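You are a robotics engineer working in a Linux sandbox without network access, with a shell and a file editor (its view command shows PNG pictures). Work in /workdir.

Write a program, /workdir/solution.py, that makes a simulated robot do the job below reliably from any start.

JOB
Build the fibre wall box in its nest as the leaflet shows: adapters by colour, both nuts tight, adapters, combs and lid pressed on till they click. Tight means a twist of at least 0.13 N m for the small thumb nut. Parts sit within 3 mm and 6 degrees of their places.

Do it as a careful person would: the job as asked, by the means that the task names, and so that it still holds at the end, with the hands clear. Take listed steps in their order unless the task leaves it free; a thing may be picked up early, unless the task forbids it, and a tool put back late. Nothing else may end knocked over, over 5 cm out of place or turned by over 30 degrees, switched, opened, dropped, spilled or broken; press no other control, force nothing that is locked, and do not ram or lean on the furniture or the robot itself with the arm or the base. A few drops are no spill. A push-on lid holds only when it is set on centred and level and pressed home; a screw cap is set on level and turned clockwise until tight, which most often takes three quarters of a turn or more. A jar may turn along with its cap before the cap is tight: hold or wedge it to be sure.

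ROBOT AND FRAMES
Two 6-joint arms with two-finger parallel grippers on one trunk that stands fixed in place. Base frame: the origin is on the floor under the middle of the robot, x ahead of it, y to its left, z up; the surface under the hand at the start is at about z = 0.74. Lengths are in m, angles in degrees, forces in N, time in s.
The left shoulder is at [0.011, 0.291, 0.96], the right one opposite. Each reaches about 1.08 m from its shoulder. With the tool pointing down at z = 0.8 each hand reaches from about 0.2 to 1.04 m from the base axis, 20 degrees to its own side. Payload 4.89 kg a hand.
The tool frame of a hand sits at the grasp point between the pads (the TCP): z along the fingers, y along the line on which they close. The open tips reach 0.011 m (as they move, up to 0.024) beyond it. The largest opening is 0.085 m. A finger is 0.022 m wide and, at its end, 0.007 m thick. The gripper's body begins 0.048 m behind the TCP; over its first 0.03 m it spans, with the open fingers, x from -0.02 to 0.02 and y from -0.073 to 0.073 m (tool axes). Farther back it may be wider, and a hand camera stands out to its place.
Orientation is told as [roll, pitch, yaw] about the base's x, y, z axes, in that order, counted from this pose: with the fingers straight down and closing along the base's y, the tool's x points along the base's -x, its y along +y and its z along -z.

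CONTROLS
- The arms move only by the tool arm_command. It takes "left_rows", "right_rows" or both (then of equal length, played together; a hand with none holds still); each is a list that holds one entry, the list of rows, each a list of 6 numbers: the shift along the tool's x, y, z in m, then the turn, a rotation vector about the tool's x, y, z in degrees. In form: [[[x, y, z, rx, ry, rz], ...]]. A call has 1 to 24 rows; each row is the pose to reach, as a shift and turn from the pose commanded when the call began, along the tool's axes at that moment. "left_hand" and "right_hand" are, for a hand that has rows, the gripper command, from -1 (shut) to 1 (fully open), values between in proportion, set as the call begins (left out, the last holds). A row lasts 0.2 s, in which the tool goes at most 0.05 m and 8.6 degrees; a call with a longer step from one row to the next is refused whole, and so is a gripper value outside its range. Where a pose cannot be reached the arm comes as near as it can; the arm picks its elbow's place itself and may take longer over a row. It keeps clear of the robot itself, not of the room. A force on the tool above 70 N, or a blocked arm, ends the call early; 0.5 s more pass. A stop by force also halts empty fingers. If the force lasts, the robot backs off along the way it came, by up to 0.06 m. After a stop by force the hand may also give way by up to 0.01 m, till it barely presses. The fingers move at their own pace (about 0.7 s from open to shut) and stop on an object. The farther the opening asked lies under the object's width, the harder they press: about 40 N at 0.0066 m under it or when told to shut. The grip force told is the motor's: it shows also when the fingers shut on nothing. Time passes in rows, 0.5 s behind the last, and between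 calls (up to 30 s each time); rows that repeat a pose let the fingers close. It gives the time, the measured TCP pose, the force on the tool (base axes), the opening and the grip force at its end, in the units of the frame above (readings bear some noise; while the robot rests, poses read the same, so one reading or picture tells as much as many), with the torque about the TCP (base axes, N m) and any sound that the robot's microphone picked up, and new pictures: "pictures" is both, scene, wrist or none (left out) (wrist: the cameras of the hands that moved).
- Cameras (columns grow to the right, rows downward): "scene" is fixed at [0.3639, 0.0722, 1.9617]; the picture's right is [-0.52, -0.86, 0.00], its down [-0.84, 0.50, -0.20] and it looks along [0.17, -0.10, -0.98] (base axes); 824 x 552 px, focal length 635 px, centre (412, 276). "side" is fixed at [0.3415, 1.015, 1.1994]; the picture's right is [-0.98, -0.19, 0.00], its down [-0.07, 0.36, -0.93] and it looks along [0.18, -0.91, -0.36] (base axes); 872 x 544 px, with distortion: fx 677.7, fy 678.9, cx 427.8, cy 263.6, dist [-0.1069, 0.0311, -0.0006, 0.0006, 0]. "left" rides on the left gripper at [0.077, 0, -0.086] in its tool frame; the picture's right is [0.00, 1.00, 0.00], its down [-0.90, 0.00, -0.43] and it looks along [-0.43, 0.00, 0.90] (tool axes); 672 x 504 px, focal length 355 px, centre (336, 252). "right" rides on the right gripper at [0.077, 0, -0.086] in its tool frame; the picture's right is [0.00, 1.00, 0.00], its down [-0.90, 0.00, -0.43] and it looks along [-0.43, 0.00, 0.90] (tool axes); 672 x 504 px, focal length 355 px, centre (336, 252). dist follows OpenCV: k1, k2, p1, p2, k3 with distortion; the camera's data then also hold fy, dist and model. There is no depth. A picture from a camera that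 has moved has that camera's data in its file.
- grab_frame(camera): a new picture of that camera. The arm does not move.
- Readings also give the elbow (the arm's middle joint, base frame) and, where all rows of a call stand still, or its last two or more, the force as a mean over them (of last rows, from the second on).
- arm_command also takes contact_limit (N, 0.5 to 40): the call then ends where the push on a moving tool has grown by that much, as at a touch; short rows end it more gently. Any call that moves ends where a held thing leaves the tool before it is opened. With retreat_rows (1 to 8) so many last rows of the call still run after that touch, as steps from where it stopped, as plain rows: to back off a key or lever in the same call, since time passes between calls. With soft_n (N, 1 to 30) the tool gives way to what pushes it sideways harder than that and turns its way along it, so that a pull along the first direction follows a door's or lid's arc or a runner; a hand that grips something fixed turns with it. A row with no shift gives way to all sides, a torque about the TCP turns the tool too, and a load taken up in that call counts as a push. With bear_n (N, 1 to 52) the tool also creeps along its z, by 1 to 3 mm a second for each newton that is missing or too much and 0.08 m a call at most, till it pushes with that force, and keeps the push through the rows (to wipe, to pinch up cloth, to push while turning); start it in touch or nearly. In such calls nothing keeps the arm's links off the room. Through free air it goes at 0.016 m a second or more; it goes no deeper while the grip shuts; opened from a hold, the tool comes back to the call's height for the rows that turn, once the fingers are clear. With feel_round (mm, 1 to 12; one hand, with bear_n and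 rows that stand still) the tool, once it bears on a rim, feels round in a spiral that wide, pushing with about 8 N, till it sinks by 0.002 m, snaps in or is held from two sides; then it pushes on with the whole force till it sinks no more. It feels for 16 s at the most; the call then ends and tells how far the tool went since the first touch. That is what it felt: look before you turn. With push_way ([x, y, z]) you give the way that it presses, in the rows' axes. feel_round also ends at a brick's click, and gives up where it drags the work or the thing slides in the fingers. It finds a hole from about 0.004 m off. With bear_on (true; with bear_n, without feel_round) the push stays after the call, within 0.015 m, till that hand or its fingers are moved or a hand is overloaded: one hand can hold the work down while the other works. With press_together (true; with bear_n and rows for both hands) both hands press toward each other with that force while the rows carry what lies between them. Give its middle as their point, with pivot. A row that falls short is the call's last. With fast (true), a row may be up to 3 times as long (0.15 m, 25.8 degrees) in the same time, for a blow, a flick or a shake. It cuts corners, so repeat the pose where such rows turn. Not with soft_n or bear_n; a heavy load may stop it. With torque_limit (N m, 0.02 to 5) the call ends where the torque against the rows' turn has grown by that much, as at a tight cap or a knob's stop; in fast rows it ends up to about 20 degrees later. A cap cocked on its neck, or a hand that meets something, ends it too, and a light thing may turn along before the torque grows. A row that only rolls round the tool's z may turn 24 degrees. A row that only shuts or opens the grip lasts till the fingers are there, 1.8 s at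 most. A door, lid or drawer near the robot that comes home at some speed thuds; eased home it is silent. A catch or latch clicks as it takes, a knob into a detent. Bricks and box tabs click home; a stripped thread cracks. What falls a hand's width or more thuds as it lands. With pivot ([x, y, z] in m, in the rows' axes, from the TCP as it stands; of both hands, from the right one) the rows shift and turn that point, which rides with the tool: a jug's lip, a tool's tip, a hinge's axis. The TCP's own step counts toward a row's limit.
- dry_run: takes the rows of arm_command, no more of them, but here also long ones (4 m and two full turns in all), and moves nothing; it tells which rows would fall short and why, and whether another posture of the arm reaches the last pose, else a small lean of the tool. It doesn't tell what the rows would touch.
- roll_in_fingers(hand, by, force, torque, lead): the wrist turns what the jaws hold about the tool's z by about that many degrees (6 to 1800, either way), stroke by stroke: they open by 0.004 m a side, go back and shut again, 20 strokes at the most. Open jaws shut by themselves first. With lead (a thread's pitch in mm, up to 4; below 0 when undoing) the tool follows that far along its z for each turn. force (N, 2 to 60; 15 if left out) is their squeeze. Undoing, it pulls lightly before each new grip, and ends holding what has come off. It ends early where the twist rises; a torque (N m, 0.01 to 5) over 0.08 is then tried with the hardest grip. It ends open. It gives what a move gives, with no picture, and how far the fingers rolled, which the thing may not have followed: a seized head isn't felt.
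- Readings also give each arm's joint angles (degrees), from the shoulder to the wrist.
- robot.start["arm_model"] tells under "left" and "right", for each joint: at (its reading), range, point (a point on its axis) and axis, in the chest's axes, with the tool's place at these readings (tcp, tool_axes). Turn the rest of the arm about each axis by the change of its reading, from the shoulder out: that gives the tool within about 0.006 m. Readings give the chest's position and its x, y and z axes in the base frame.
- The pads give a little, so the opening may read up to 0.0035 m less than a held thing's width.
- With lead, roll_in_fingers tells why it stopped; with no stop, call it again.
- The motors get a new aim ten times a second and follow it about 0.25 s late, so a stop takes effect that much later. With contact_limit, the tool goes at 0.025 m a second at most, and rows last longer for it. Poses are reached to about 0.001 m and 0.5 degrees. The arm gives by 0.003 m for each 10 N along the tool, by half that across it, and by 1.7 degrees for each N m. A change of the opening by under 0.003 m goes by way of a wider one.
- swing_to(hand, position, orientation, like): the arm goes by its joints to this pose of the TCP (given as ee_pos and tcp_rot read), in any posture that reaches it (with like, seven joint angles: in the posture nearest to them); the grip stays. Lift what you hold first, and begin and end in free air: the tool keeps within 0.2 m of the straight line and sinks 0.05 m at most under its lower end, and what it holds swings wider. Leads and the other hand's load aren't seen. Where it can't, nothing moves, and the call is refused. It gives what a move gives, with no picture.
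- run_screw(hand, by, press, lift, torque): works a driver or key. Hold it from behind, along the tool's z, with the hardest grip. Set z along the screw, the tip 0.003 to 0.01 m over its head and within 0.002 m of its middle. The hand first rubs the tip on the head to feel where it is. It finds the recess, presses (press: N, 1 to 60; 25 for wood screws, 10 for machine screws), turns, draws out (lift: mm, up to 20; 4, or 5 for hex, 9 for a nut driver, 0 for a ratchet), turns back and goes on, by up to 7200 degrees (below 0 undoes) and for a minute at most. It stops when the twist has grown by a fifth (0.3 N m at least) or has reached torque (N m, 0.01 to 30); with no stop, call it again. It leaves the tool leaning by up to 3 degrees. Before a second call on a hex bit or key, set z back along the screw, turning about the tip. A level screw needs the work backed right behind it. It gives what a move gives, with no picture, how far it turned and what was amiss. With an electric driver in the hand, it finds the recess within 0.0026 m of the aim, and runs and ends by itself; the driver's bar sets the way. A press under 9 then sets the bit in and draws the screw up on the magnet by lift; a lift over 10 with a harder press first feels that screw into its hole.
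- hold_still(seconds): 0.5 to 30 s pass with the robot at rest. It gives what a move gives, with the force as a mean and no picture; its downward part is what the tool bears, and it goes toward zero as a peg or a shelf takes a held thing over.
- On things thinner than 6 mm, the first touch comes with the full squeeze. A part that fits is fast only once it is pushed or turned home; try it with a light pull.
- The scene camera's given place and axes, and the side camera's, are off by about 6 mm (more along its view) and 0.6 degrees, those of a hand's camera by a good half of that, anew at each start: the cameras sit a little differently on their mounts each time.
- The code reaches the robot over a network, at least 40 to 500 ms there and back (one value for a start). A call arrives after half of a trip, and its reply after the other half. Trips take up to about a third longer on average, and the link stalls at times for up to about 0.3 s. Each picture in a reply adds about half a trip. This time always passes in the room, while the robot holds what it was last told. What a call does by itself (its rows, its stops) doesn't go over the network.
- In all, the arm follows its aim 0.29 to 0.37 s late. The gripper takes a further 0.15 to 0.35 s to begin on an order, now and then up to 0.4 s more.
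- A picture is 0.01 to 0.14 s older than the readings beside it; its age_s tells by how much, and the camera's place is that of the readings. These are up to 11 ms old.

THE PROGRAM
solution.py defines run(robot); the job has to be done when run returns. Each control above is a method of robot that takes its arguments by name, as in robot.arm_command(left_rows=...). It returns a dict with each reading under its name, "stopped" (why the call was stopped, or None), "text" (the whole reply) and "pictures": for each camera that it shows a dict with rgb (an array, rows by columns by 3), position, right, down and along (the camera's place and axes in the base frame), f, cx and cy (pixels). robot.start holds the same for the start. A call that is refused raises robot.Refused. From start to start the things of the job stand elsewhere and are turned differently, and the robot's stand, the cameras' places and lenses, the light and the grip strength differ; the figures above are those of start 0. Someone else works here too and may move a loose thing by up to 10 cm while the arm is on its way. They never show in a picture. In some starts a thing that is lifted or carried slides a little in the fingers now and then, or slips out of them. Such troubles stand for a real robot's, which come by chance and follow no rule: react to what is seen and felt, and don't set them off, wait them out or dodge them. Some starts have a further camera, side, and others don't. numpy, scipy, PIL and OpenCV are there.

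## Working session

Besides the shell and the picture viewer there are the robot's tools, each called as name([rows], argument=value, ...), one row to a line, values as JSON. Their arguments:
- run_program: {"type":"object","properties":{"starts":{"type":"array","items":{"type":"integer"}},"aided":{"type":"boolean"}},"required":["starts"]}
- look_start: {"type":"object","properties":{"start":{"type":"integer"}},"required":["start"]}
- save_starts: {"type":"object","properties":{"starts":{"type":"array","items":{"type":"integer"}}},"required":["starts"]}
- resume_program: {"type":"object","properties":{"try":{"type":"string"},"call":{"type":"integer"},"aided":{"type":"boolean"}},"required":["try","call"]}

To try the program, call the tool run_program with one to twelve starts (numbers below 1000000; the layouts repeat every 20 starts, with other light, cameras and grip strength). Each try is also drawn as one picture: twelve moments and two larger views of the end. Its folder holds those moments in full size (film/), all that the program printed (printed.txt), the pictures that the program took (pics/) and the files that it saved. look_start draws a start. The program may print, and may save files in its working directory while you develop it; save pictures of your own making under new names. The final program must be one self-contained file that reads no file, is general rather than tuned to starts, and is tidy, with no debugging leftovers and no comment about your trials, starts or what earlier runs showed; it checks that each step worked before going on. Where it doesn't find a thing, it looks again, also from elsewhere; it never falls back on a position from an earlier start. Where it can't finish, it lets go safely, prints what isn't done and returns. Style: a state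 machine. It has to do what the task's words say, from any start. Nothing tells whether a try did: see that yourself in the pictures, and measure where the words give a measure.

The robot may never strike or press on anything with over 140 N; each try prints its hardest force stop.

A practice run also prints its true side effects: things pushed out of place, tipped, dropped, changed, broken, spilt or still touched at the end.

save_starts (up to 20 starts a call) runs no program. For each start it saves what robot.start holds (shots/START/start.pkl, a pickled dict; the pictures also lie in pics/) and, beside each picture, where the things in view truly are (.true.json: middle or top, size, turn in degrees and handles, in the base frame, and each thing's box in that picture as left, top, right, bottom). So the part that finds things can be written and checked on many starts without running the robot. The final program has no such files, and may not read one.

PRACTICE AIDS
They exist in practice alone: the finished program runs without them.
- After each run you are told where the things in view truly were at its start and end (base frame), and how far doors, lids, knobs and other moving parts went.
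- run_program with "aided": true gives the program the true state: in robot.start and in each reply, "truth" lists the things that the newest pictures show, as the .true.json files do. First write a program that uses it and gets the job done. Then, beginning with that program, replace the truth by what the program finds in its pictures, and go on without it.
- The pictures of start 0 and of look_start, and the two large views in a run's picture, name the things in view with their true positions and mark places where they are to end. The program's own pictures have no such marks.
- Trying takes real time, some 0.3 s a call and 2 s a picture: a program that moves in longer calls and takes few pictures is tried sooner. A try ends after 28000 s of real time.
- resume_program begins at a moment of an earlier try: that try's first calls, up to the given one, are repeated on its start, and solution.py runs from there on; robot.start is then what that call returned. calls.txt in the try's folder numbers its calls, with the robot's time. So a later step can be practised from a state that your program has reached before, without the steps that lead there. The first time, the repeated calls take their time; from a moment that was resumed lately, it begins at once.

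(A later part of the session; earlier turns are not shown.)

View /workdir/v/a.png

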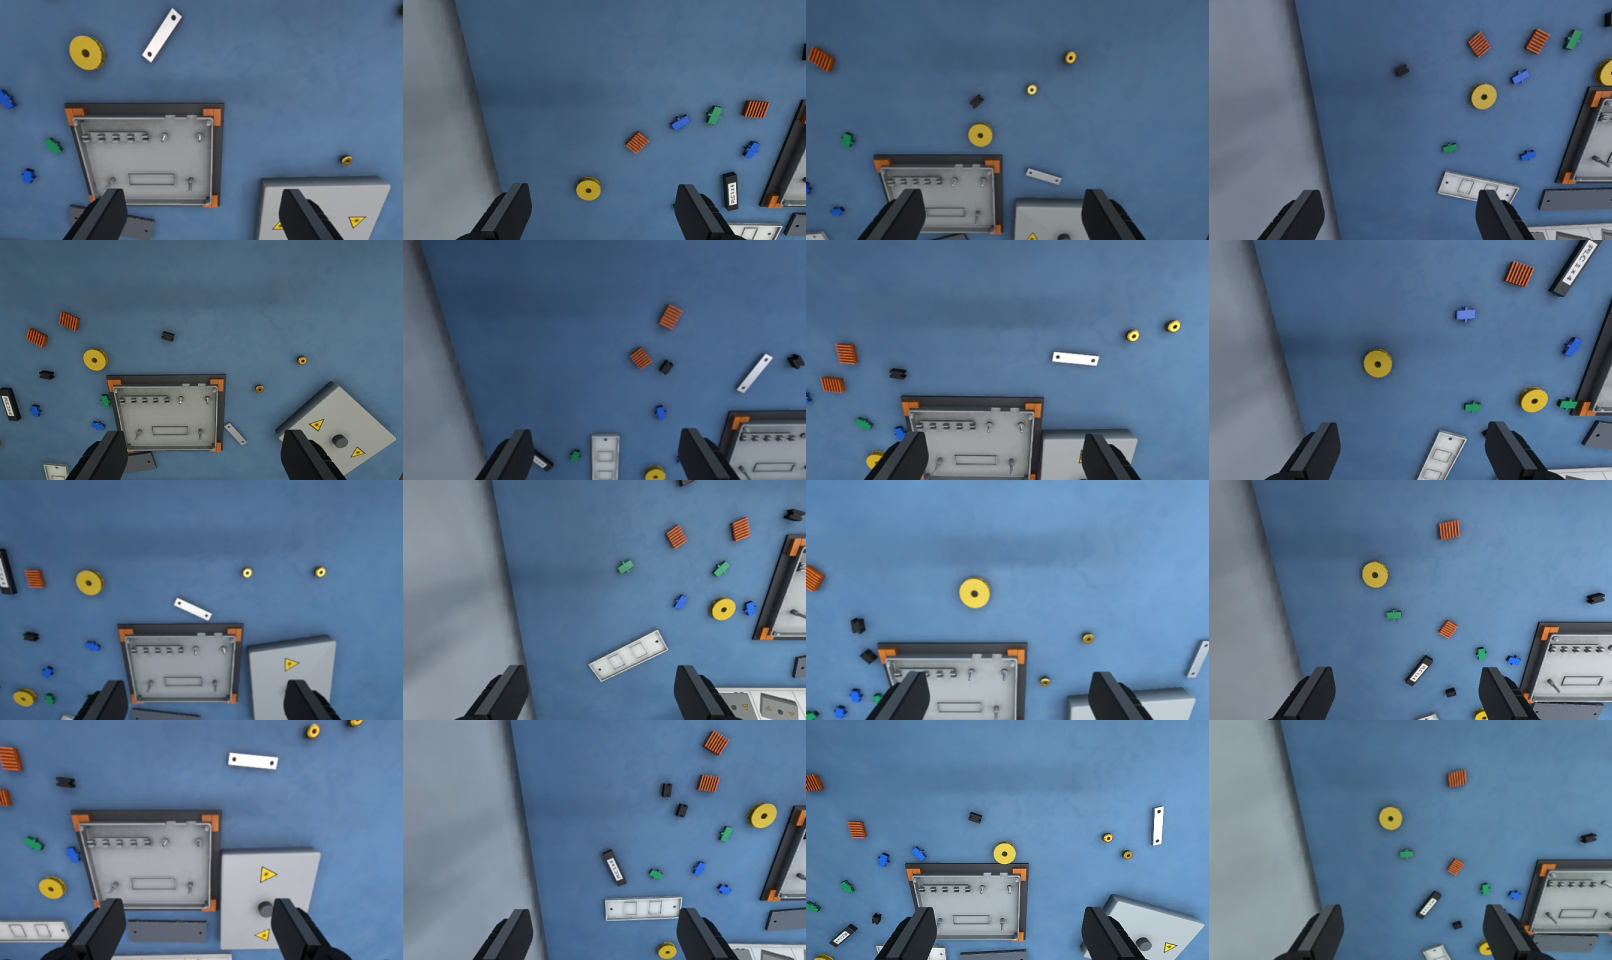

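```bash
cd /workdir && ls . src ex runs && cat src/a_geom.py src/b_model.py
```

```text
.:
ba0.py
boxP.pkl
boxP2.pkl
colstat.py
crops.py
dev.py
ex
fit2.py
fit3.py
fitmodel.py
ortho.py
pics
reach.py
runs
shots
solution.py
src
start0
tri.py
v

ex:
base.py
e1.py
e2.py
e3.py

runs:
002_start0
003_start0
004_start13
004_start2
004_start5
004_start8

src:
a_geom.py
b_model.py
c_vision.py
d_arm.py
import cv2
import numpy as np
from scipy import ndimage
from scipy.spatial.transform import Rotation


# ---------------------------------------------------------------- geometry

def turn(degrees):
    """Rotation matrix of a rotation vector given in degrees."""
    return Rotation.from_rotvec(np.asarray(degrees, float), degrees=True).as_matrix()


def wrap(angle, period=360.0):
    return (angle + period / 2) % period - period / 2


class Pose:
    """A rigid placement: position in mm and a rotation matrix."""

    def __init__(self, p=(0, 0, 0), r=None):
        self.p = np.array(p, float)
        self.r = np.eye(3) if r is None else np.array(r, float)

    @staticmethod
    def flat(x, y, z, yaw=0.0):
        return Pose((x, y, z), turn((0, 0, yaw)))

    def __matmul__(self, other):
        return Pose(self.p + self.r @ other.p, self.r @ other.r)

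    def __call__(self, points):
        return np.asarray(points, float) @ self.r.T + self.p

    def inv(self):
        return Pose(-self.r.T @ self.p, self.r.T)

    def shifted(self, dx=0.0, dy=0.0, dz=0.0):
        return Pose(self.p + (dx, dy, dz), self.r)

    def nudged(self, step):
        """Shifted by step[:3] and turned about its own origin by step[3:], in parent axes."""
        return Pose(self.p + step[:3], turn(step[3:]) @ self.r)

    def angle_to(self, other):
        return float(np.degrees(Rotation.from_matrix(self.r.T @ other.r).magnitude()))

    @property
    def yaw(self):
        """Heading of the y axis, counted from the parent's y axis."""
        return float(np.degrees(np.arctan2(-self.r[0, 1], self.r[1, 1])))

    @property
    def tilt(self):
        return float(np.degrees(np.arccos(min(1.0, abs(self.r[2, 2])))))


def block(x, y, size_x, size_y, z0, z1):
    return (x - size_x / 2, y - size_y / 2, z0, x + size_x / 2, y + size_y / 2, z1)


def frame(x, y, size_x, size_y, wall, z0, z1):
    """Four walls with the given outer size."""
    return ([block(x + s * (size_x - wall) / 2, y, wall, size_y, z0, z1) for s in (-1, 1)]
            + [block(x, y + s * (size_y - wall) / 2, size_x, wall, z0, z1) for s in (-1, 1)])


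class Shape:
    """A solid of axis-parallel blocks and upright cylinders (x, y, radius, z0, z1).

    Rings (x, y, radius, z) and lines (start, end) are further edges on its surface.
    """

    def __init__(self, blocks=(), cylinders=(), rings=(), lines=(), spacing=1.5):
        self.blocks = np.array(blocks, float).reshape(-1, 6)
        self.cylinders = np.array(cylinders, float).reshape(-1, 5)
        self.spacing = spacing
        points, tangents = [np.zeros((0, 3))], [np.zeros((0, 3))]

        def add_line(start, end):
            length = np.linalg.norm(end - start)
            count = int(length / max(spacing, np.sqrt(length * spacing / 25)))
            if count:
                share = (np.arange(count) + 0.75) / (count + 0.5)
                points.append(start + share[:, None] * (end - start))
                tangents.append(np.tile((end - start) / length, (count, 1)))

        def add_ring(x, y, radius, z):
            a = np.linspace(0, 2 * np.pi, max(16, int(2 * np.pi * radius / spacing)), endpoint=False)
            points.append(np.stack([x + radius * np.cos(a), y + radius * np.sin(a), 0 * a + z], 1))
            tangents.append(np.stack([-np.sin(a), np.cos(a), 0 * a], 1))

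        for b in self.blocks:
            for axis in range(3):
                for pick in ((0, 0), (0, 3), (3, 0), (3, 3)):
                    start = b[:3].copy()
                    for other, side in zip(((axis + 1) % 3, (axis + 2) % 3), pick):
                        start[other] = b[other + side]
                    end = start.copy()
                    end[axis] = b[axis + 3]
                    add_line(start, end)
        for x, y, radius, z0, z1 in self.cylinders:
            add_ring(x, y, radius, z0)
            add_ring(x, y, radius, z1)
        p, t = np.vstack(points), np.vstack(tangents)
        u = np.cross(t, np.where(abs(t[:, 2:]) > 0.5, [1.0, 0, 0], [0, 0, 1.0]))
        v = np.cross(t, u)
        filled = sum(self.contains(p + 0.1 * (a * u + b * v)).astype(int)
                     for a in (-1, 1) for b in (-1, 1))
        points, tangents = [p[filled == 1]], [t[filled == 1]]
        for ring in rings:
            add_ring(*ring)
        for start, end in lines:
            add_line(np.array(start, float), np.array(end, float))
        self.points, self.tangents = np.vstack(points), np.vstack(tangents)
        corners = np.vstack(self.hulls())
        self.low, self.high = corners.min(0), corners.max(0)

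    def hulls(self):
        """Corner points of each convex piece."""
        pieces = [np.array([[b[i], b[j], b[k]] for i in (0, 3) for j in (1, 4) for k in (2, 5)])
                  for b in self.blocks]
        a = np.linspace(0, 2 * np.pi, 24, endpoint=False)
        for x, y, radius, z0, z1 in self.cylinders:
            pieces.append(np.vstack([np.stack([x + radius * np.cos(a), y + radius * np.sin(a),
                                               0 * a + z], 1) for z in (z0, z1)]))
        return pieces

    def contains(self, p):
        q, c = p[:, None], self.cylinders
        in_block = ((q > self.blocks[:, :3]) & (q < self.blocks[:, 3:])).all(2).any(1)
        in_cylinder = ((np.hypot(q[..., 0] - c[:, 0], q[..., 1] - c[:, 1]) < c[:, 2])
                       & (q[..., 2] > c[:, 3]) & (q[..., 2] < c[:, 4])).any(1)
        return in_block | in_cylinder

    def hides(self, p, eye, grow=-0.05):
        """Which of the points p lie behind this solid, seen from eye."""
        d = p - eye
        d[abs(d) < 1e-9] = 1e-9
        hidden = np.zeros(len(p), bool)
        for b in self.blocks:
            t0, t1 = (b[:3] - grow - eye) / d, (b[3:] + grow - eye) / d
            enter, leave = np.minimum(t0, t1).max(1), np.maximum(t0, t1).min(1)
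            hidden |= (enter < leave) & (enter < 1) & (leave > 0)
        for x, y, radius, z0, z1 in self.cylinders:
            e = eye[:2] - (x, y)
            a, b = (d[:, :2] ** 2).sum(1), d[:, :2] @ e
            root = np.sqrt(np.maximum(b * b - a * (e @ e - (radius + grow) ** 2), 0))
            t0, t1 = (z0 - grow - eye[2]) / d[:, 2], (z1 + grow - eye[2]) / d[:, 2]
            enter = np.maximum((-b - root) / a, np.minimum(t0, t1))
            leave = np.minimum((-b + root) / a, np.maximum(t0, t1))
            hidden |= (enter < leave) & (enter < 1) & (leave > 0)
        return hidden

    def edges(self, eye):
        """Points and directions of the edges that can be seen from eye."""
        points, tangents = [self.points], [self.tangents]
        for x, y, radius, z0, z1 in self.cylinders:
            z = np.arange(z0 + 1, z1 - 0.9, self.spacing)
            away = eye[:2] - (x, y)
            spread = np.arccos(min(1.0, radius / max(np.hypot(*away), 1e-6)))
            for a in np.arctan2(away[1], away[0]) + np.array([-spread, spread]):
                points.append(np.stack([0 * z + x + radius * np.cos(a),
                                        0 * z + y + radius * np.sin(a), z], 1))
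                tangents.append(np.tile([0.0, 0, 1], (len(z), 1)))
        p, t = np.vstack(points), np.vstack(tangents)
        seen = ~self.hides(p, eye)
        return p[seen], t[seen]


# ---------------------------------------------------------------- the hand and its pictures

DOWN = np.diag([-1.0, 1.0, -1.0])
OPENINGS = (0.0, 9.0, 17.0, 29.4, 42.3, 55.2, 68.6, 85.2)
GRIP_COMMANDS = (-1.0, -0.8, -0.6, -0.3, 0.0, 0.3, 0.6, 1.0)
TIP_REACH = (24.0, 24.2, 24.2, 23.6, 22.0, 19.9, 16.7, 10.8)


def tip_reach(opening):
    """How far the finger tips stand beyond the TCP at this opening."""
    return float(np.interp(opening, OPENINGS, TIP_REACH))


def hand_shape(opening):
    """What of the gripper stands in its own camera's view, in the tool frame."""
    tip, half = tip_reach(opening), opening / 2
    blocks = [block(0, 0, 66, 80, -80, -47)]
    for s in (-1, 1):
        blocks += [block(0, s * (half + 3.75), 22, 7.5, tip - 40, tip),
                   block(0, s * (half + 8), 15, 14, tip - 42, tip - 16),
                   block(0, s * (half + 8), 30, 17, tip - 55, tip - 38),
                   block(0, s * (half / 2 + 40), 40, 80 - half, -70, tip - 44)]
    return Shape(blocks, spacing=1000)


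class View:
    """A picture with its camera. A hand's picture also knows the tool and its mount error."""

    def __init__(self, picture, mount_error=None, opening=0.0, tool=None):
        self.rgb = np.ascontiguousarray(picture["rgb"])
        self.image = cv2.GaussianBlur(self.rgb.astype(np.float32), (0, 0), 0.6)
        axes = np.stack([picture["right"], picture["down"], picture["along"]], 1)
        self.told = Pose(np.asarray(picture["position"]) * 1000, Rotation.from_matrix(axes).as_matrix())
        self.focal = np.array([picture["f"], picture.get("fy", picture["f"])], float)
        self.centre = np.array([picture["cx"], picture["cy"]], float) - 0.5
        self.dist = np.array(picture["dist"], float) if "dist" in picture else None
        self.mount_error = mount_error
        self.opening = opening
        self.hand = None if mount_error is None else hand_shape(opening)
        self.tool = tool

    @property
    def camera(self):
        return self.told if self.mount_error is None else self.told @ Pose().nudged(self.mount_error)

    def project(self, points):
        c = self.camera.inv()(points)
        xy = c[..., :2] / np.maximum(c[..., 2:], 1.0)
        if self.dist is not None:
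            r2 = np.minimum((xy ** 2).sum(-1, keepdims=True), 1.5)
            xy = xy * (1 + self.dist[0] * r2 + self.dist[1] * r2 ** 2)
        return xy * self.focal + self.centre

    def on_plane(self, pixels, z):
        """The points at height z that these pixels show."""
        xy = seen = (np.asarray(pixels, float) - self.centre) / self.focal
        if self.dist is not None:
            for _ in range(5):
                r2 = (xy ** 2).sum(-1, keepdims=True)
                xy = seen / (1 + self.dist[0] * r2 + self.dist[1] * r2 ** 2)
        camera = self.camera
        ray = np.concatenate([xy, np.ones_like(xy[..., :1])], -1) @ camera.r.T
        return camera.p + ray * ((z - camera.p[2]) / np.minimum(ray[..., 2:], -1e-3))

    def shows(self, points, margin=4):
        """Which points are inside the picture and not behind the hand."""
        uv = self.project(points)
        size = np.array(self.rgb.shape[1::-1])
        inside = ((uv > margin) & (uv < size - 1 - margin)).all(1)
        if self.hand is not None:
            to_tool = self.tool.inv()
            inside &= ~self.hand.hides(to_tool(points), to_tool(self.camera.p), grow=0.9)
        return inside

    def colours(self, pixels):
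        uv = np.asarray(pixels, np.float32)
        flat = uv.reshape(len(uv), -1, 2)
        found = cv2.remap(self.image, flat[..., 0], flat[..., 1], cv2.INTER_LINEAR,
                          borderMode=cv2.BORDER_REPLICATE)
        return found.reshape(uv.shape[:-1] + (3,))

    def outline(self, shape, pose, others=()):
        """The shape's edges in sight: points in its own frame, pixels and pixel normals."""
        eye = self.camera.p
        p, t = shape.edges(pose.inv()(eye))
        world = pose(p)
        keep = self.shows(world)
        for other, place in others:
            back = place.inv()
            keep &= ~other.hides(back(world), back(eye), grow=0.3)
        uv = self.project(world)
        along = self.project(pose(p + t)) - uv
        length = np.linalg.norm(along, axis=1)
        keep &= length > 0.35 * self.focal[0] / np.linalg.norm(world - eye, axis=1)
        along = along[keep] / length[keep, None]
        return p[keep], uv[keep], along[:, ::-1] * (1, -1)

    def find_edges(self, uv, normals, reach):
        """Offset to the nearest strong edge along each normal, and that edge's contrast."""
        steps = np.arange(-reach - 1, reach + 1.01, 0.5)
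        across = normals[:, ::-1] * (1, -1)
        pixels = uv[:, None] + steps[:, None] * normals[:, None]
        profile = sum(self.colours(pixels + s * across[:, None]) for s in (-1, 0, 1)) / 3
        slope = np.linalg.norm(profile[:, 2:] - profile[:, :-2], axis=2)
        before, here, after = slope[:, :-2], slope[:, 1:-1], slope[:, 2:]
        at = steps[2:-2]
        merit = np.where((here >= before) & (here > after), np.sqrt(here), 0)
        merit = merit * np.exp(-0.8 * (at / reach) ** 2)
        rows, best = np.arange(len(uv)), merit.argmax(1)
        a, b, c = before[rows, best], here[rows, best], after[rows, best]
        offset = at[best] + 0.25 * np.clip((a - c) / np.minimum(a - 2 * b + c, -1e-6), -1, 1)
        level = profile[rows, best + 2].mean(1)
        return offset, np.where(merit[rows, best] > 0, b / (level + 40), 0)


# ---------------------------------------------------------------- the box and its parts

NOMINAL_BENCH_Z = 740.0
CORNERS = [(sx, sy) for sx in (-1, 1) for sy in (-1, 1)]
NEST_MARKS = np.array([(85.9 * sx, 110.9 * sy, 14.0) for sx, sy in CORNERS])


def box_shape():
    """The nest with the empty box: origin on the bench, slots towards -x, studs towards +y."""
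    blocks = [block(0, 0, 205.7, 255.7, 0, 5.6), block(0, 0, 169.9, 219.8, 5.6, 10),
              block(83.45, 0, 3, 210, 10, 23.3), block(-50, -48, 15.8, 96, 10, 15.8)]
    blocks += [block(0, s * 108.4, 160, 3, 10, 23.3) for s in (-1, 1)]
    blocks += [block(-83.45, (a + b) / 2, 3, b - a, 10, 23.3)
               for a, b in ((-105, 34), (50, 68), (84, 105))]
    for sx, sy in CORNERS:
        blocks += [block(sx * 91.1, sy * 108.05, 11.5, 27.5, 5.6, 15.6),
                   block(sx * 83.1, sy * 116.05, 27.5, 11.5, 5.6, 15.6)]
    cylinders = []
    for y in (-72, 72):
        cylinders += [(36, y, 5, 10, 24.7), (36, y, 3, 10, 45)]
    for y in (30, 88):
        cylinders += [(-50, y, 5.9, 10, 16), (-50, y, 2.5, 10, 33.6)]
    return Shape(blocks, cylinders)


BOX = box_shape()
BOX_FITTINGS = Shape([block(sx * 77, sy * 101.5, 10, 10, 10, 33) for sx, sy in CORNERS]
                     + [block(-50, -24 * i, 11, 10, 16, 25) for i in range(5)]
                     + frame(36, 0, 24.6, 84.6, 1.5, 10, 13.3),
                     [(36, y, 3, 45, 50) for y in (-72, 72)])

# Every part has its origin under its middle and is gripped along its own y axis.
SHAPES = {
    "grommet": Shape([block(0, s * 4.4, 22, 4.15, 0, 14) for s in (-1, 1)]
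                     + [block(0, 0, 15, 10, 0, 14)], spacing=0.8),
    "adapter": Shape([block(0, 0, 12.4, 27.4, 0, 9.3), block(0, 0, 21.9, 2.9, 0, 9.3)], spacing=0.8),
    "bar": Shape([block(0, 0, 73.8, 15.6, 0, 7.9)], rings=[(s * 29, 0, 3.3, 7.9) for s in (-1, 1)]),
    "nut": Shape(cylinders=[(0, 0, 8.75, 1.8, 10.8), (0, 0, 7, 0, 12)], rings=[(0, 0, 3.2, 12)],
                 spacing=0.8),
    "splitter": Shape([block(0, 0, 79.6, 19.7, 0, 13)]),
    "spool": Shape(cylinders=[(0, 0, 21.95, 0, 1.8), (0, 0, 21.95, 12, 13.7), (0, 0, 18, 0, 13.7)],
                   rings=[(0, 0, 5.4, 13.7)]),
    "cassette": Shape([block(0, 0, 170.2, 56, 0, 2.6)] + frame(0, 0, 170.2, 56, 1.9, 0, 8.7),
                      rings=[(s * 72, 0, 3.5, 2.6) for s in (-1, 1)]),
    "comb": Shape([block(0, 0, 29.8, 23.7, 0, 6.8)]
                  + [block(4.66 * i, 0, 1.85, 23.7, 0, 10.8) for i in range(-3, 4)], spacing=1.2),
    "cover": Shape([block(0, 0, 170.2, 55.8, 0, 8.6)], rings=[(s * 72, 0, 3.5, 8.6) for s in (-1, 1)]),
    "lid": Shape([block(0, 0, 169.7, 220, 0, 30.1)], [(0, 0, 13.9, 30, 47)]),
}
```

```bash
cd /workdir && cat src/c_vision.py src/d_arm.py ex/e3.py
```

```text
# ---------------------------------------------------------------- seeing

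FLAT_AXES = np.eye(6)[[0, 1, 5]]
ROUND_AXES = np.eye(6)[[0, 1]]
MOUNT_SPREAD = np.array([4, 4, 6, 0.5, 0.5, 0.5])


def pixel_jacobian(view, pose, points, axes, with_mount):
    """Pixel motion of the points for each free axis of the pose and of the camera's mount."""
    h = 0.02
    world = pose(points)
    base = view.project(world)
    columns = [view.project(pose.nudged(h * axis)(points)) - base for axis in axes]
    for i in range(6 if with_mount else 0):
        view.mount_error[i] += h
        columns.append(view.project(world) - base)
        view.mount_error[i] -= h
    return np.stack(columns, -1) / h


def robust_step(jacobian, misses, weights, scale, stiffness, pull):
    """Least squares that gives little weight to misses much larger than scale."""
    step = np.zeros(jacobian.shape[1])
    for _ in range(5):
        w = weights / (1 + ((misses - jacobian @ step) / scale) ** 2)
        step = np.linalg.solve(jacobian.T @ (jacobian * w[:, None]) + np.diag(stiffness),
                               jacobian.T @ (w * misses) + stiffness * pull)
    return step


def fit_edges(views, shape, pose, axes, reaches, others=(), with_mount=False):
    """Moves the pose along the axes until the shape's edges lie on the pictures' edges.

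    Returns the pose and the share of the edge points that have a picture's edge under them.
    """
    support = 0.0
    for reach in reaches:
        jacobian, misses, contrast = [], [], []
        for view in views:
            points, uv, normals = view.outline(shape, pose, others)
            if len(points) >= 8:
                found = view.find_edges(uv, normals, reach)
                motion = pixel_jacobian(view, pose, points, axes, with_mount)
                jacobian.append(np.einsum("nck,nc->nk", motion, normals))
                misses.append(found[0])
                contrast.append(found[1])
        if not jacobian:
            return pose, 0.0
        jacobian, misses, contrast = map(np.concatenate, (jacobian, misses, contrast))
        count = jacobian.shape[1]
        step = robust_step(jacobian, misses, np.clip((contrast - 0.025) / 0.1, 0, 1),
                           max(reach / 3, 0.6), np.full(count, 0.2), np.zeros(count))
        pose = pose.nudged(step[:len(axes)] @ axes)
        if with_mount:
            views[0].mount_error += step[len(axes):]
        support = float(np.mean((contrast > 0.05) & (abs(misses - jacobian @ step) < 1.0)))
    return pose, support


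def orange_spots(view, z):
    """Middle pixel and bench position of each orange patch of a nest corner's size."""
    red, green, blue = np.moveaxis(view.image + 4, 2, 0)
    mask = ((red > 1.3 * green) & (red > 1.7 * blue) & (red > 40)).astype(np.uint8)
    mask = cv2.morphologyEx(mask, cv2.MORPH_CLOSE, np.ones((3, 3)))
    _, _, stats, middles = cv2.connectedComponentsWithStats(mask)
    spots = []
    for area, middle in zip(stats[1:, 4], middles[1:]):
        here, right, below = view.on_plane(middle + np.array([(0, 0), (1, 0), (0, 1)]), z)
        if 150 < area * np.linalg.norm(np.cross(right - here, below - here)) < 1400:
            spots.append((middle, here))
    return spots


def find_nest(views):
    """Rough pose of the nest from its orange corners, or None. Its slots may be on either side."""
    z = NOMINAL_BENCH_Z
    spots = np.array([at for view in views for _, at in orange_spots(view, z + 14)]).reshape(-1, 3)
    best, best_cost = None, 42.0
    for a in spots:
        for b in spots:
            d = b - a
            if abs(np.hypot(d[0], d[1]) - 2 * np.hypot(*NEST_MARKS[0, :2])) > 20:
                continue
            for mark in NEST_MARKS[2:]:
                yaw = np.degrees(np.arctan2(d[1], d[0]) - np.arctan2(mark[1], mark[0]))
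                pose = Pose.flat(*(a + b)[:2] / 2, z, wrap(yaw, 180))
                gaps = np.linalg.norm(pose(NEST_MARKS)[:, None] - spots, axis=2).min(1)
                cost = np.minimum(gaps, 25).sum()
                if cost < best_cost:
                    best, best_cost = pose, cost
    return best


def calibrate(views, box):
    """Fits one hand camera's mount error together with the box's pose. Returns pose, support."""
    mount_error = views[0].mount_error
    spots = [orange_spots(view, box.p[2] + 14) for view in views]
    margin = np.array([(dx, dy, 0) for dx in (-15, 15) for dy in (-15, 15)])
    for _ in range(4):
        jacobian, misses = [np.zeros((0, 9))], [np.zeros(0)]
        for view, seen in zip(views, spots):
            for mark in NEST_MARKS:
                near = [uv for uv, at in seen if np.linalg.norm(at - box(mark)) < 25]
                if len(near) == 1 and view.shows(box(mark + margin)).all():
                    jacobian.append(pixel_jacobian(view, box, mark[None], FLAT_AXES, True)[0])
                    misses.append(near[0] - view.project(box(mark)))
        misses = np.concatenate(misses)
        step = robust_step(np.vstack(jacobian), misses, np.ones(len(misses)), 8.0,
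                           np.r_[[0.01] * 3, 6 / MOUNT_SPREAD ** 2], np.r_[[0] * 3, -mount_error])
        box = box.nudged(step[:3] @ FLAT_AXES)
        mount_error += step[3:]
    ways = [fit_edges(views, BOX, way, FLAT_AXES, (3,), [(BOX_FITTINGS, way)])[1]
            for way in (box, box @ Pose.flat(0, 0, 0, 180))]
    box = box @ Pose.flat(0, 0, 0, 180 * int(np.argmax(ways)))
    box, _ = fit_edges(views, BOX, box, FLAT_AXES, (7, 5, 4, 3), [(BOX_FITTINGS, box)], True)
    return fit_edges(views, BOX, box, np.eye(6)[[0, 1, 2, 5]], (3, 2, 2, 1.5, 1.5, 1.5),
                     [(BOX_FITTINGS, box)], True)


# ---------------------------------------------------------------- the arms

ARM_REACH = 806.0
ROLL_LIMIT = 165.0


def tool_pose(position, yaw, lean=(0.0, 0.0)):
    """The tool pointing down at this yaw, then leant by a rotation vector about base x and y."""
    return Pose(position, turn((lean[0], lean[1], 0)) @ turn((0, 0, yaw)) @ DOWN)


def lean_of(tool):
    axis = np.cross((0, 0, -1), tool.r[:, 2])[:2]
    size = np.linalg.norm(axis)
    return axis * np.degrees(np.arcsin(min(size, 1.0))) / max(size, 1e-9)


class Arm:
    """One arm with its gripper and camera. Poses are in mm, in the base frame."""

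    def __init__(self, robot, name):
        self.robot, self.name = robot, name
        self.side = 1 if name == "left" else -1
        self.foot = (np.array(robot.start["arm_model"][name]["point"][0])
                     + robot.start["chest position"]) * 1000
        self.mount_error = np.zeros(6)
        self.box = None
        self.read(robot.start)
        self.aim = self.tool

    def read(self, reply):
        self.reply = reply
        angles = reply[self.name + "_tcp_rot"]
        self.tool = Pose(np.array(reply[self.name + "_ee_pos"]) * 1000,
                         Rotation.from_euler("xyz", angles, degrees=True).as_matrix() @ DOWN)
        self.opening = reply[self.name + "_grip_width"] * 1000
        self.squeeze = reply[self.name + "_grip_force"]
        self.force = np.array(reply.get(self.name + "_mean force", reply[self.name + "_wrist_force"]))

    def posture(self, tool):
        """Heading of the arm's plane, the forearm's end and the wrist's roll for a tool pose."""
        wrist = tool.p - 242 * tool.r[:, 2] - self.foot
        offset = -134.0 * self.side
        heading = np.arctan2(wrist[1], wrist[0]) - np.arcsin(offset / max(np.hypot(*wrist[:2]), 135))
        across = np.array([-np.sin(heading), np.cos(heading), 0])
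        outward = np.cross(tool.r[:, 2], across)
        outward /= np.linalg.norm(outward)
        forearm_end = self.foot + wrist - 100 * outward - offset * across
        back = -tool.r[:, 0]
        roll = np.arctan2(-np.cross(outward, back) @ tool.r[:, 2], outward @ back)
        return np.degrees(heading), forearm_end, np.degrees(roll)

    def reaches(self, tool, wall_y):
        """Whether the pose is within reach and keeps the forearm off the wall."""
        _, forearm_end, roll = self.posture(tool)
        return (250 < np.linalg.norm(forearm_end - self.foot) < ARM_REACH
                and abs(roll) < ROLL_LIMIT and forearm_end[1] > wall_y + 72)

    def coordinates(self, tool):
        """Position, unwrapped yaw and lean: the coordinates in which the tool moves straight."""
        lean = lean_of(tool)
        yaw = Pose(r=turn((-lean[0], -lean[1], 0)) @ tool.r).yaw
        heading = self.posture(tool)[0]
        return np.r_[tool.p, heading + wrap(yaw - heading), lean]

    def line(self, start, end, step=45.0):
        """The poses of the rows that lead from start to end."""
        a, b = self.coordinates(start), self.coordinates(end)
        d = b - a
        turns = np.linalg.norm(d[3:]) / 7.5
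        count = int(np.ceil(max(np.linalg.norm(d[:3]) / step, turns, 1e-3)))
        rows = [a + d * (i + 1) / count for i in range(count)]
        return [tool_pose(c[:3], c[3], c[4:]) for c in rows]

    def send(self, poses, opening=None, **options):
        """One arm_command through these poses. Returns why it stopped, or None."""
        back = self.aim.inv()
        rows = []
        for pose in poses:
            step = back @ pose
            rows.append([float(v) for v in
                         np.r_[step.p / 1000, Rotation.from_matrix(step.r).as_rotvec(degrees=True)]])
        options[self.name + "_rows"] = [rows]
        if opening is not None:
            options[self.name + "_hand"] = float(np.interp(opening, OPENINGS, GRIP_COMMANDS))
        self.read(self.robot.arm_command(**options))
        self.aim = poses[-1]
        if self.reply["stopped"] or "bear_n" in options:
            self.aim = self.tool
        return self.reply["stopped"]

    def follow(self, poses, opening=None, picture=False):
        """Goes through free air along these poses; with picture, returns the view from the last."""
        poses = list(poses) + [poses[-1]] * (2 if picture else 0)
        for i in range(0, len(poses), 22):
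            last = picture and i + 22 >= len(poses)
            stopped = self.send(poses[i:i + 22], opening, pictures="wrist" if last else "none")
            if stopped:
                raise Interrupted(stopped)
        return self.view() if picture else None

    def move(self, *targets, opening=None, picture=False, step=45.0):
        poses, start = [], self.aim
        for target in targets:
            poses += self.line(start, target, step)
            start = target
        return self.follow(poses, opening, picture)

    def view(self):
        return View(self.reply["pictures"][self.name], self.mount_error, self.opening, self.tool)


class Interrupted(Exception):
    """A move through free air was stopped."""

import pickle
LOG=[]
def rec(tag,arm,v):
    LOG.append(dict(tag=tag,h=arm.name,pic=arm.reply['pictures'][arm.name],tool=(v.tool.p,v.tool.r),opening=v.opening)); return v
def run(robot):
    np.set_printoptions(precision=2,suppress=True)
    arms=[Arm(robot,'left'),Arm(robot,'right')]; views=[]
    park={a.name:tool_pose((440,430 if a.side>0 else -350,1020),0) for a in arms}
    for a in arms:
        y=280*a.side
        for x,pitch in ((780,-18),(690,0),(470,0)):
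            views.append(rec('survey',a,a.move(tool_pose((x,y,1020),0,(0,pitch)),picture=True)))
        a.move(park[a.name])
    box=find_nest(views); print(box.p,box.yaw)
    for a in arms:
        vs=[]
        for x,y,z,yaw,lean in ((-10,0,150,0,(0,0)),(-30,0,110,0,(0,-25)),(-20,-30,85,-90,(0,0)),(-20,30,85,90,(0,0)),(-20,0,110,90*a.side,(-22*a.side,0))):
            T=tool_pose(box((x,y,z)),yaw+box.yaw,lean)
            vs.append(rec('cal',a,a.move(T,picture=True)))
            print(a.reaches(T,-570),a.tool.p-T.p,round(a.tool.angle_to(T),2),end='; ')
        b,sup=calibrate(vs,box); print('\n',a.name,b.p,round(b.yaw,2),round(sup,2),a.mount_error)
        a.move(a.aim.shifted(dz=60),park[a.name])
    pickle.dump(LOG,open('log.pkl','wb'))
```

```bash
cd /workdir; cat dev.py ortho.py
```

```text
import pickle,sys,glob,json,time
import numpy as np, cv2
np.set_printoptions(precision=2,suppress=True,linewidth=200)
def draw(v,items,k=2,gamma=True,roi=None):
    im=cv2.resize(v.rgb,None,fx=k,fy=k,interpolation=cv2.INTER_CUBIC)
    if gamma: im=(255*np.clip(im/220.,0,1)**.7).astype(np.uint8)
    im=np.ascontiguousarray(im[...,::-1]); U=[]
    for sh,pose in items:
        p,uv,n=v.outline(sh,pose); U.append(uv)
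        for q in (uv+.5)*k-.5: cv2.circle(im,(int(q[0]*16),int(q[1]*16)),10,(0,0,255),-1,cv2.LINE_AA,4)
    if roi:
        c=((np.vstack(U).min(0)+np.vstack(U).max(0))/2*k) if len(roi)==2 else np.array(roi[2:])*k
        im=cv2.getRectSubPix(im,tuple(roi[:2]),(float(round(c[0])),float(round(c[1]))))
    return im
import pickle,numpy as np,cv2,json,glob
def proj(p,X):
    d=X-p['position']; z=d@p['along']; x=d@p['right']/z; y=d@p['down']/z
    if 'dist' in p:
        k1,k2,p1,p2,k3=p['dist']; r2=x*x+y*y; c=1+k1*r2+k2*r2*r2
        x,y=x*c+2*p1*x*y+p2*(r2+2*x*x), y*c+p1*(r2+2*y*y)+2*p2*x*y
    return np.stack([p['cx']+p['f']*x,p['cy']+p.get('fy',p['f'])*y],-1)
def ortho(p,z=.745,x0=.2,x1=1.3,y0=-.85,y1=.8,res=.004):
    xs=np.arange(x1,x0,-res); ys=np.arange(y1,y0,-res)
    X=np.stack(np.broadcast_arrays(xs[:,None],ys[None,:],z),-1)
    uv=proj(p,X).astype(np.float32)
    return cv2.remap(p['rgb'],uv[...,0],uv[...,1],cv2.INTER_LINEAR)
if __name__=='__main__':
    ims=[]
    for i in range(20):
        d=pickle.load(open(f'shots/{i}/start.pkl','rb'))
        im=ortho(d['pictures']['scene'],.74)
        for y in (-.6,-.7,0): im[:,int((.8-y)/.004)]=(255,0,0)
        for x in (.5,1.0): im[int((1.3-x)/.004)]=(255,0,0)
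        cv2.putText(im,str(i),(5,20),0,.7,(255,255,0),2)
        ims.append(im)
    cv2.imwrite('v/a.png',np.vstack([np.hstack(ims[i:i+4]) for i in range(0,20,4)])[...,::-1])
```

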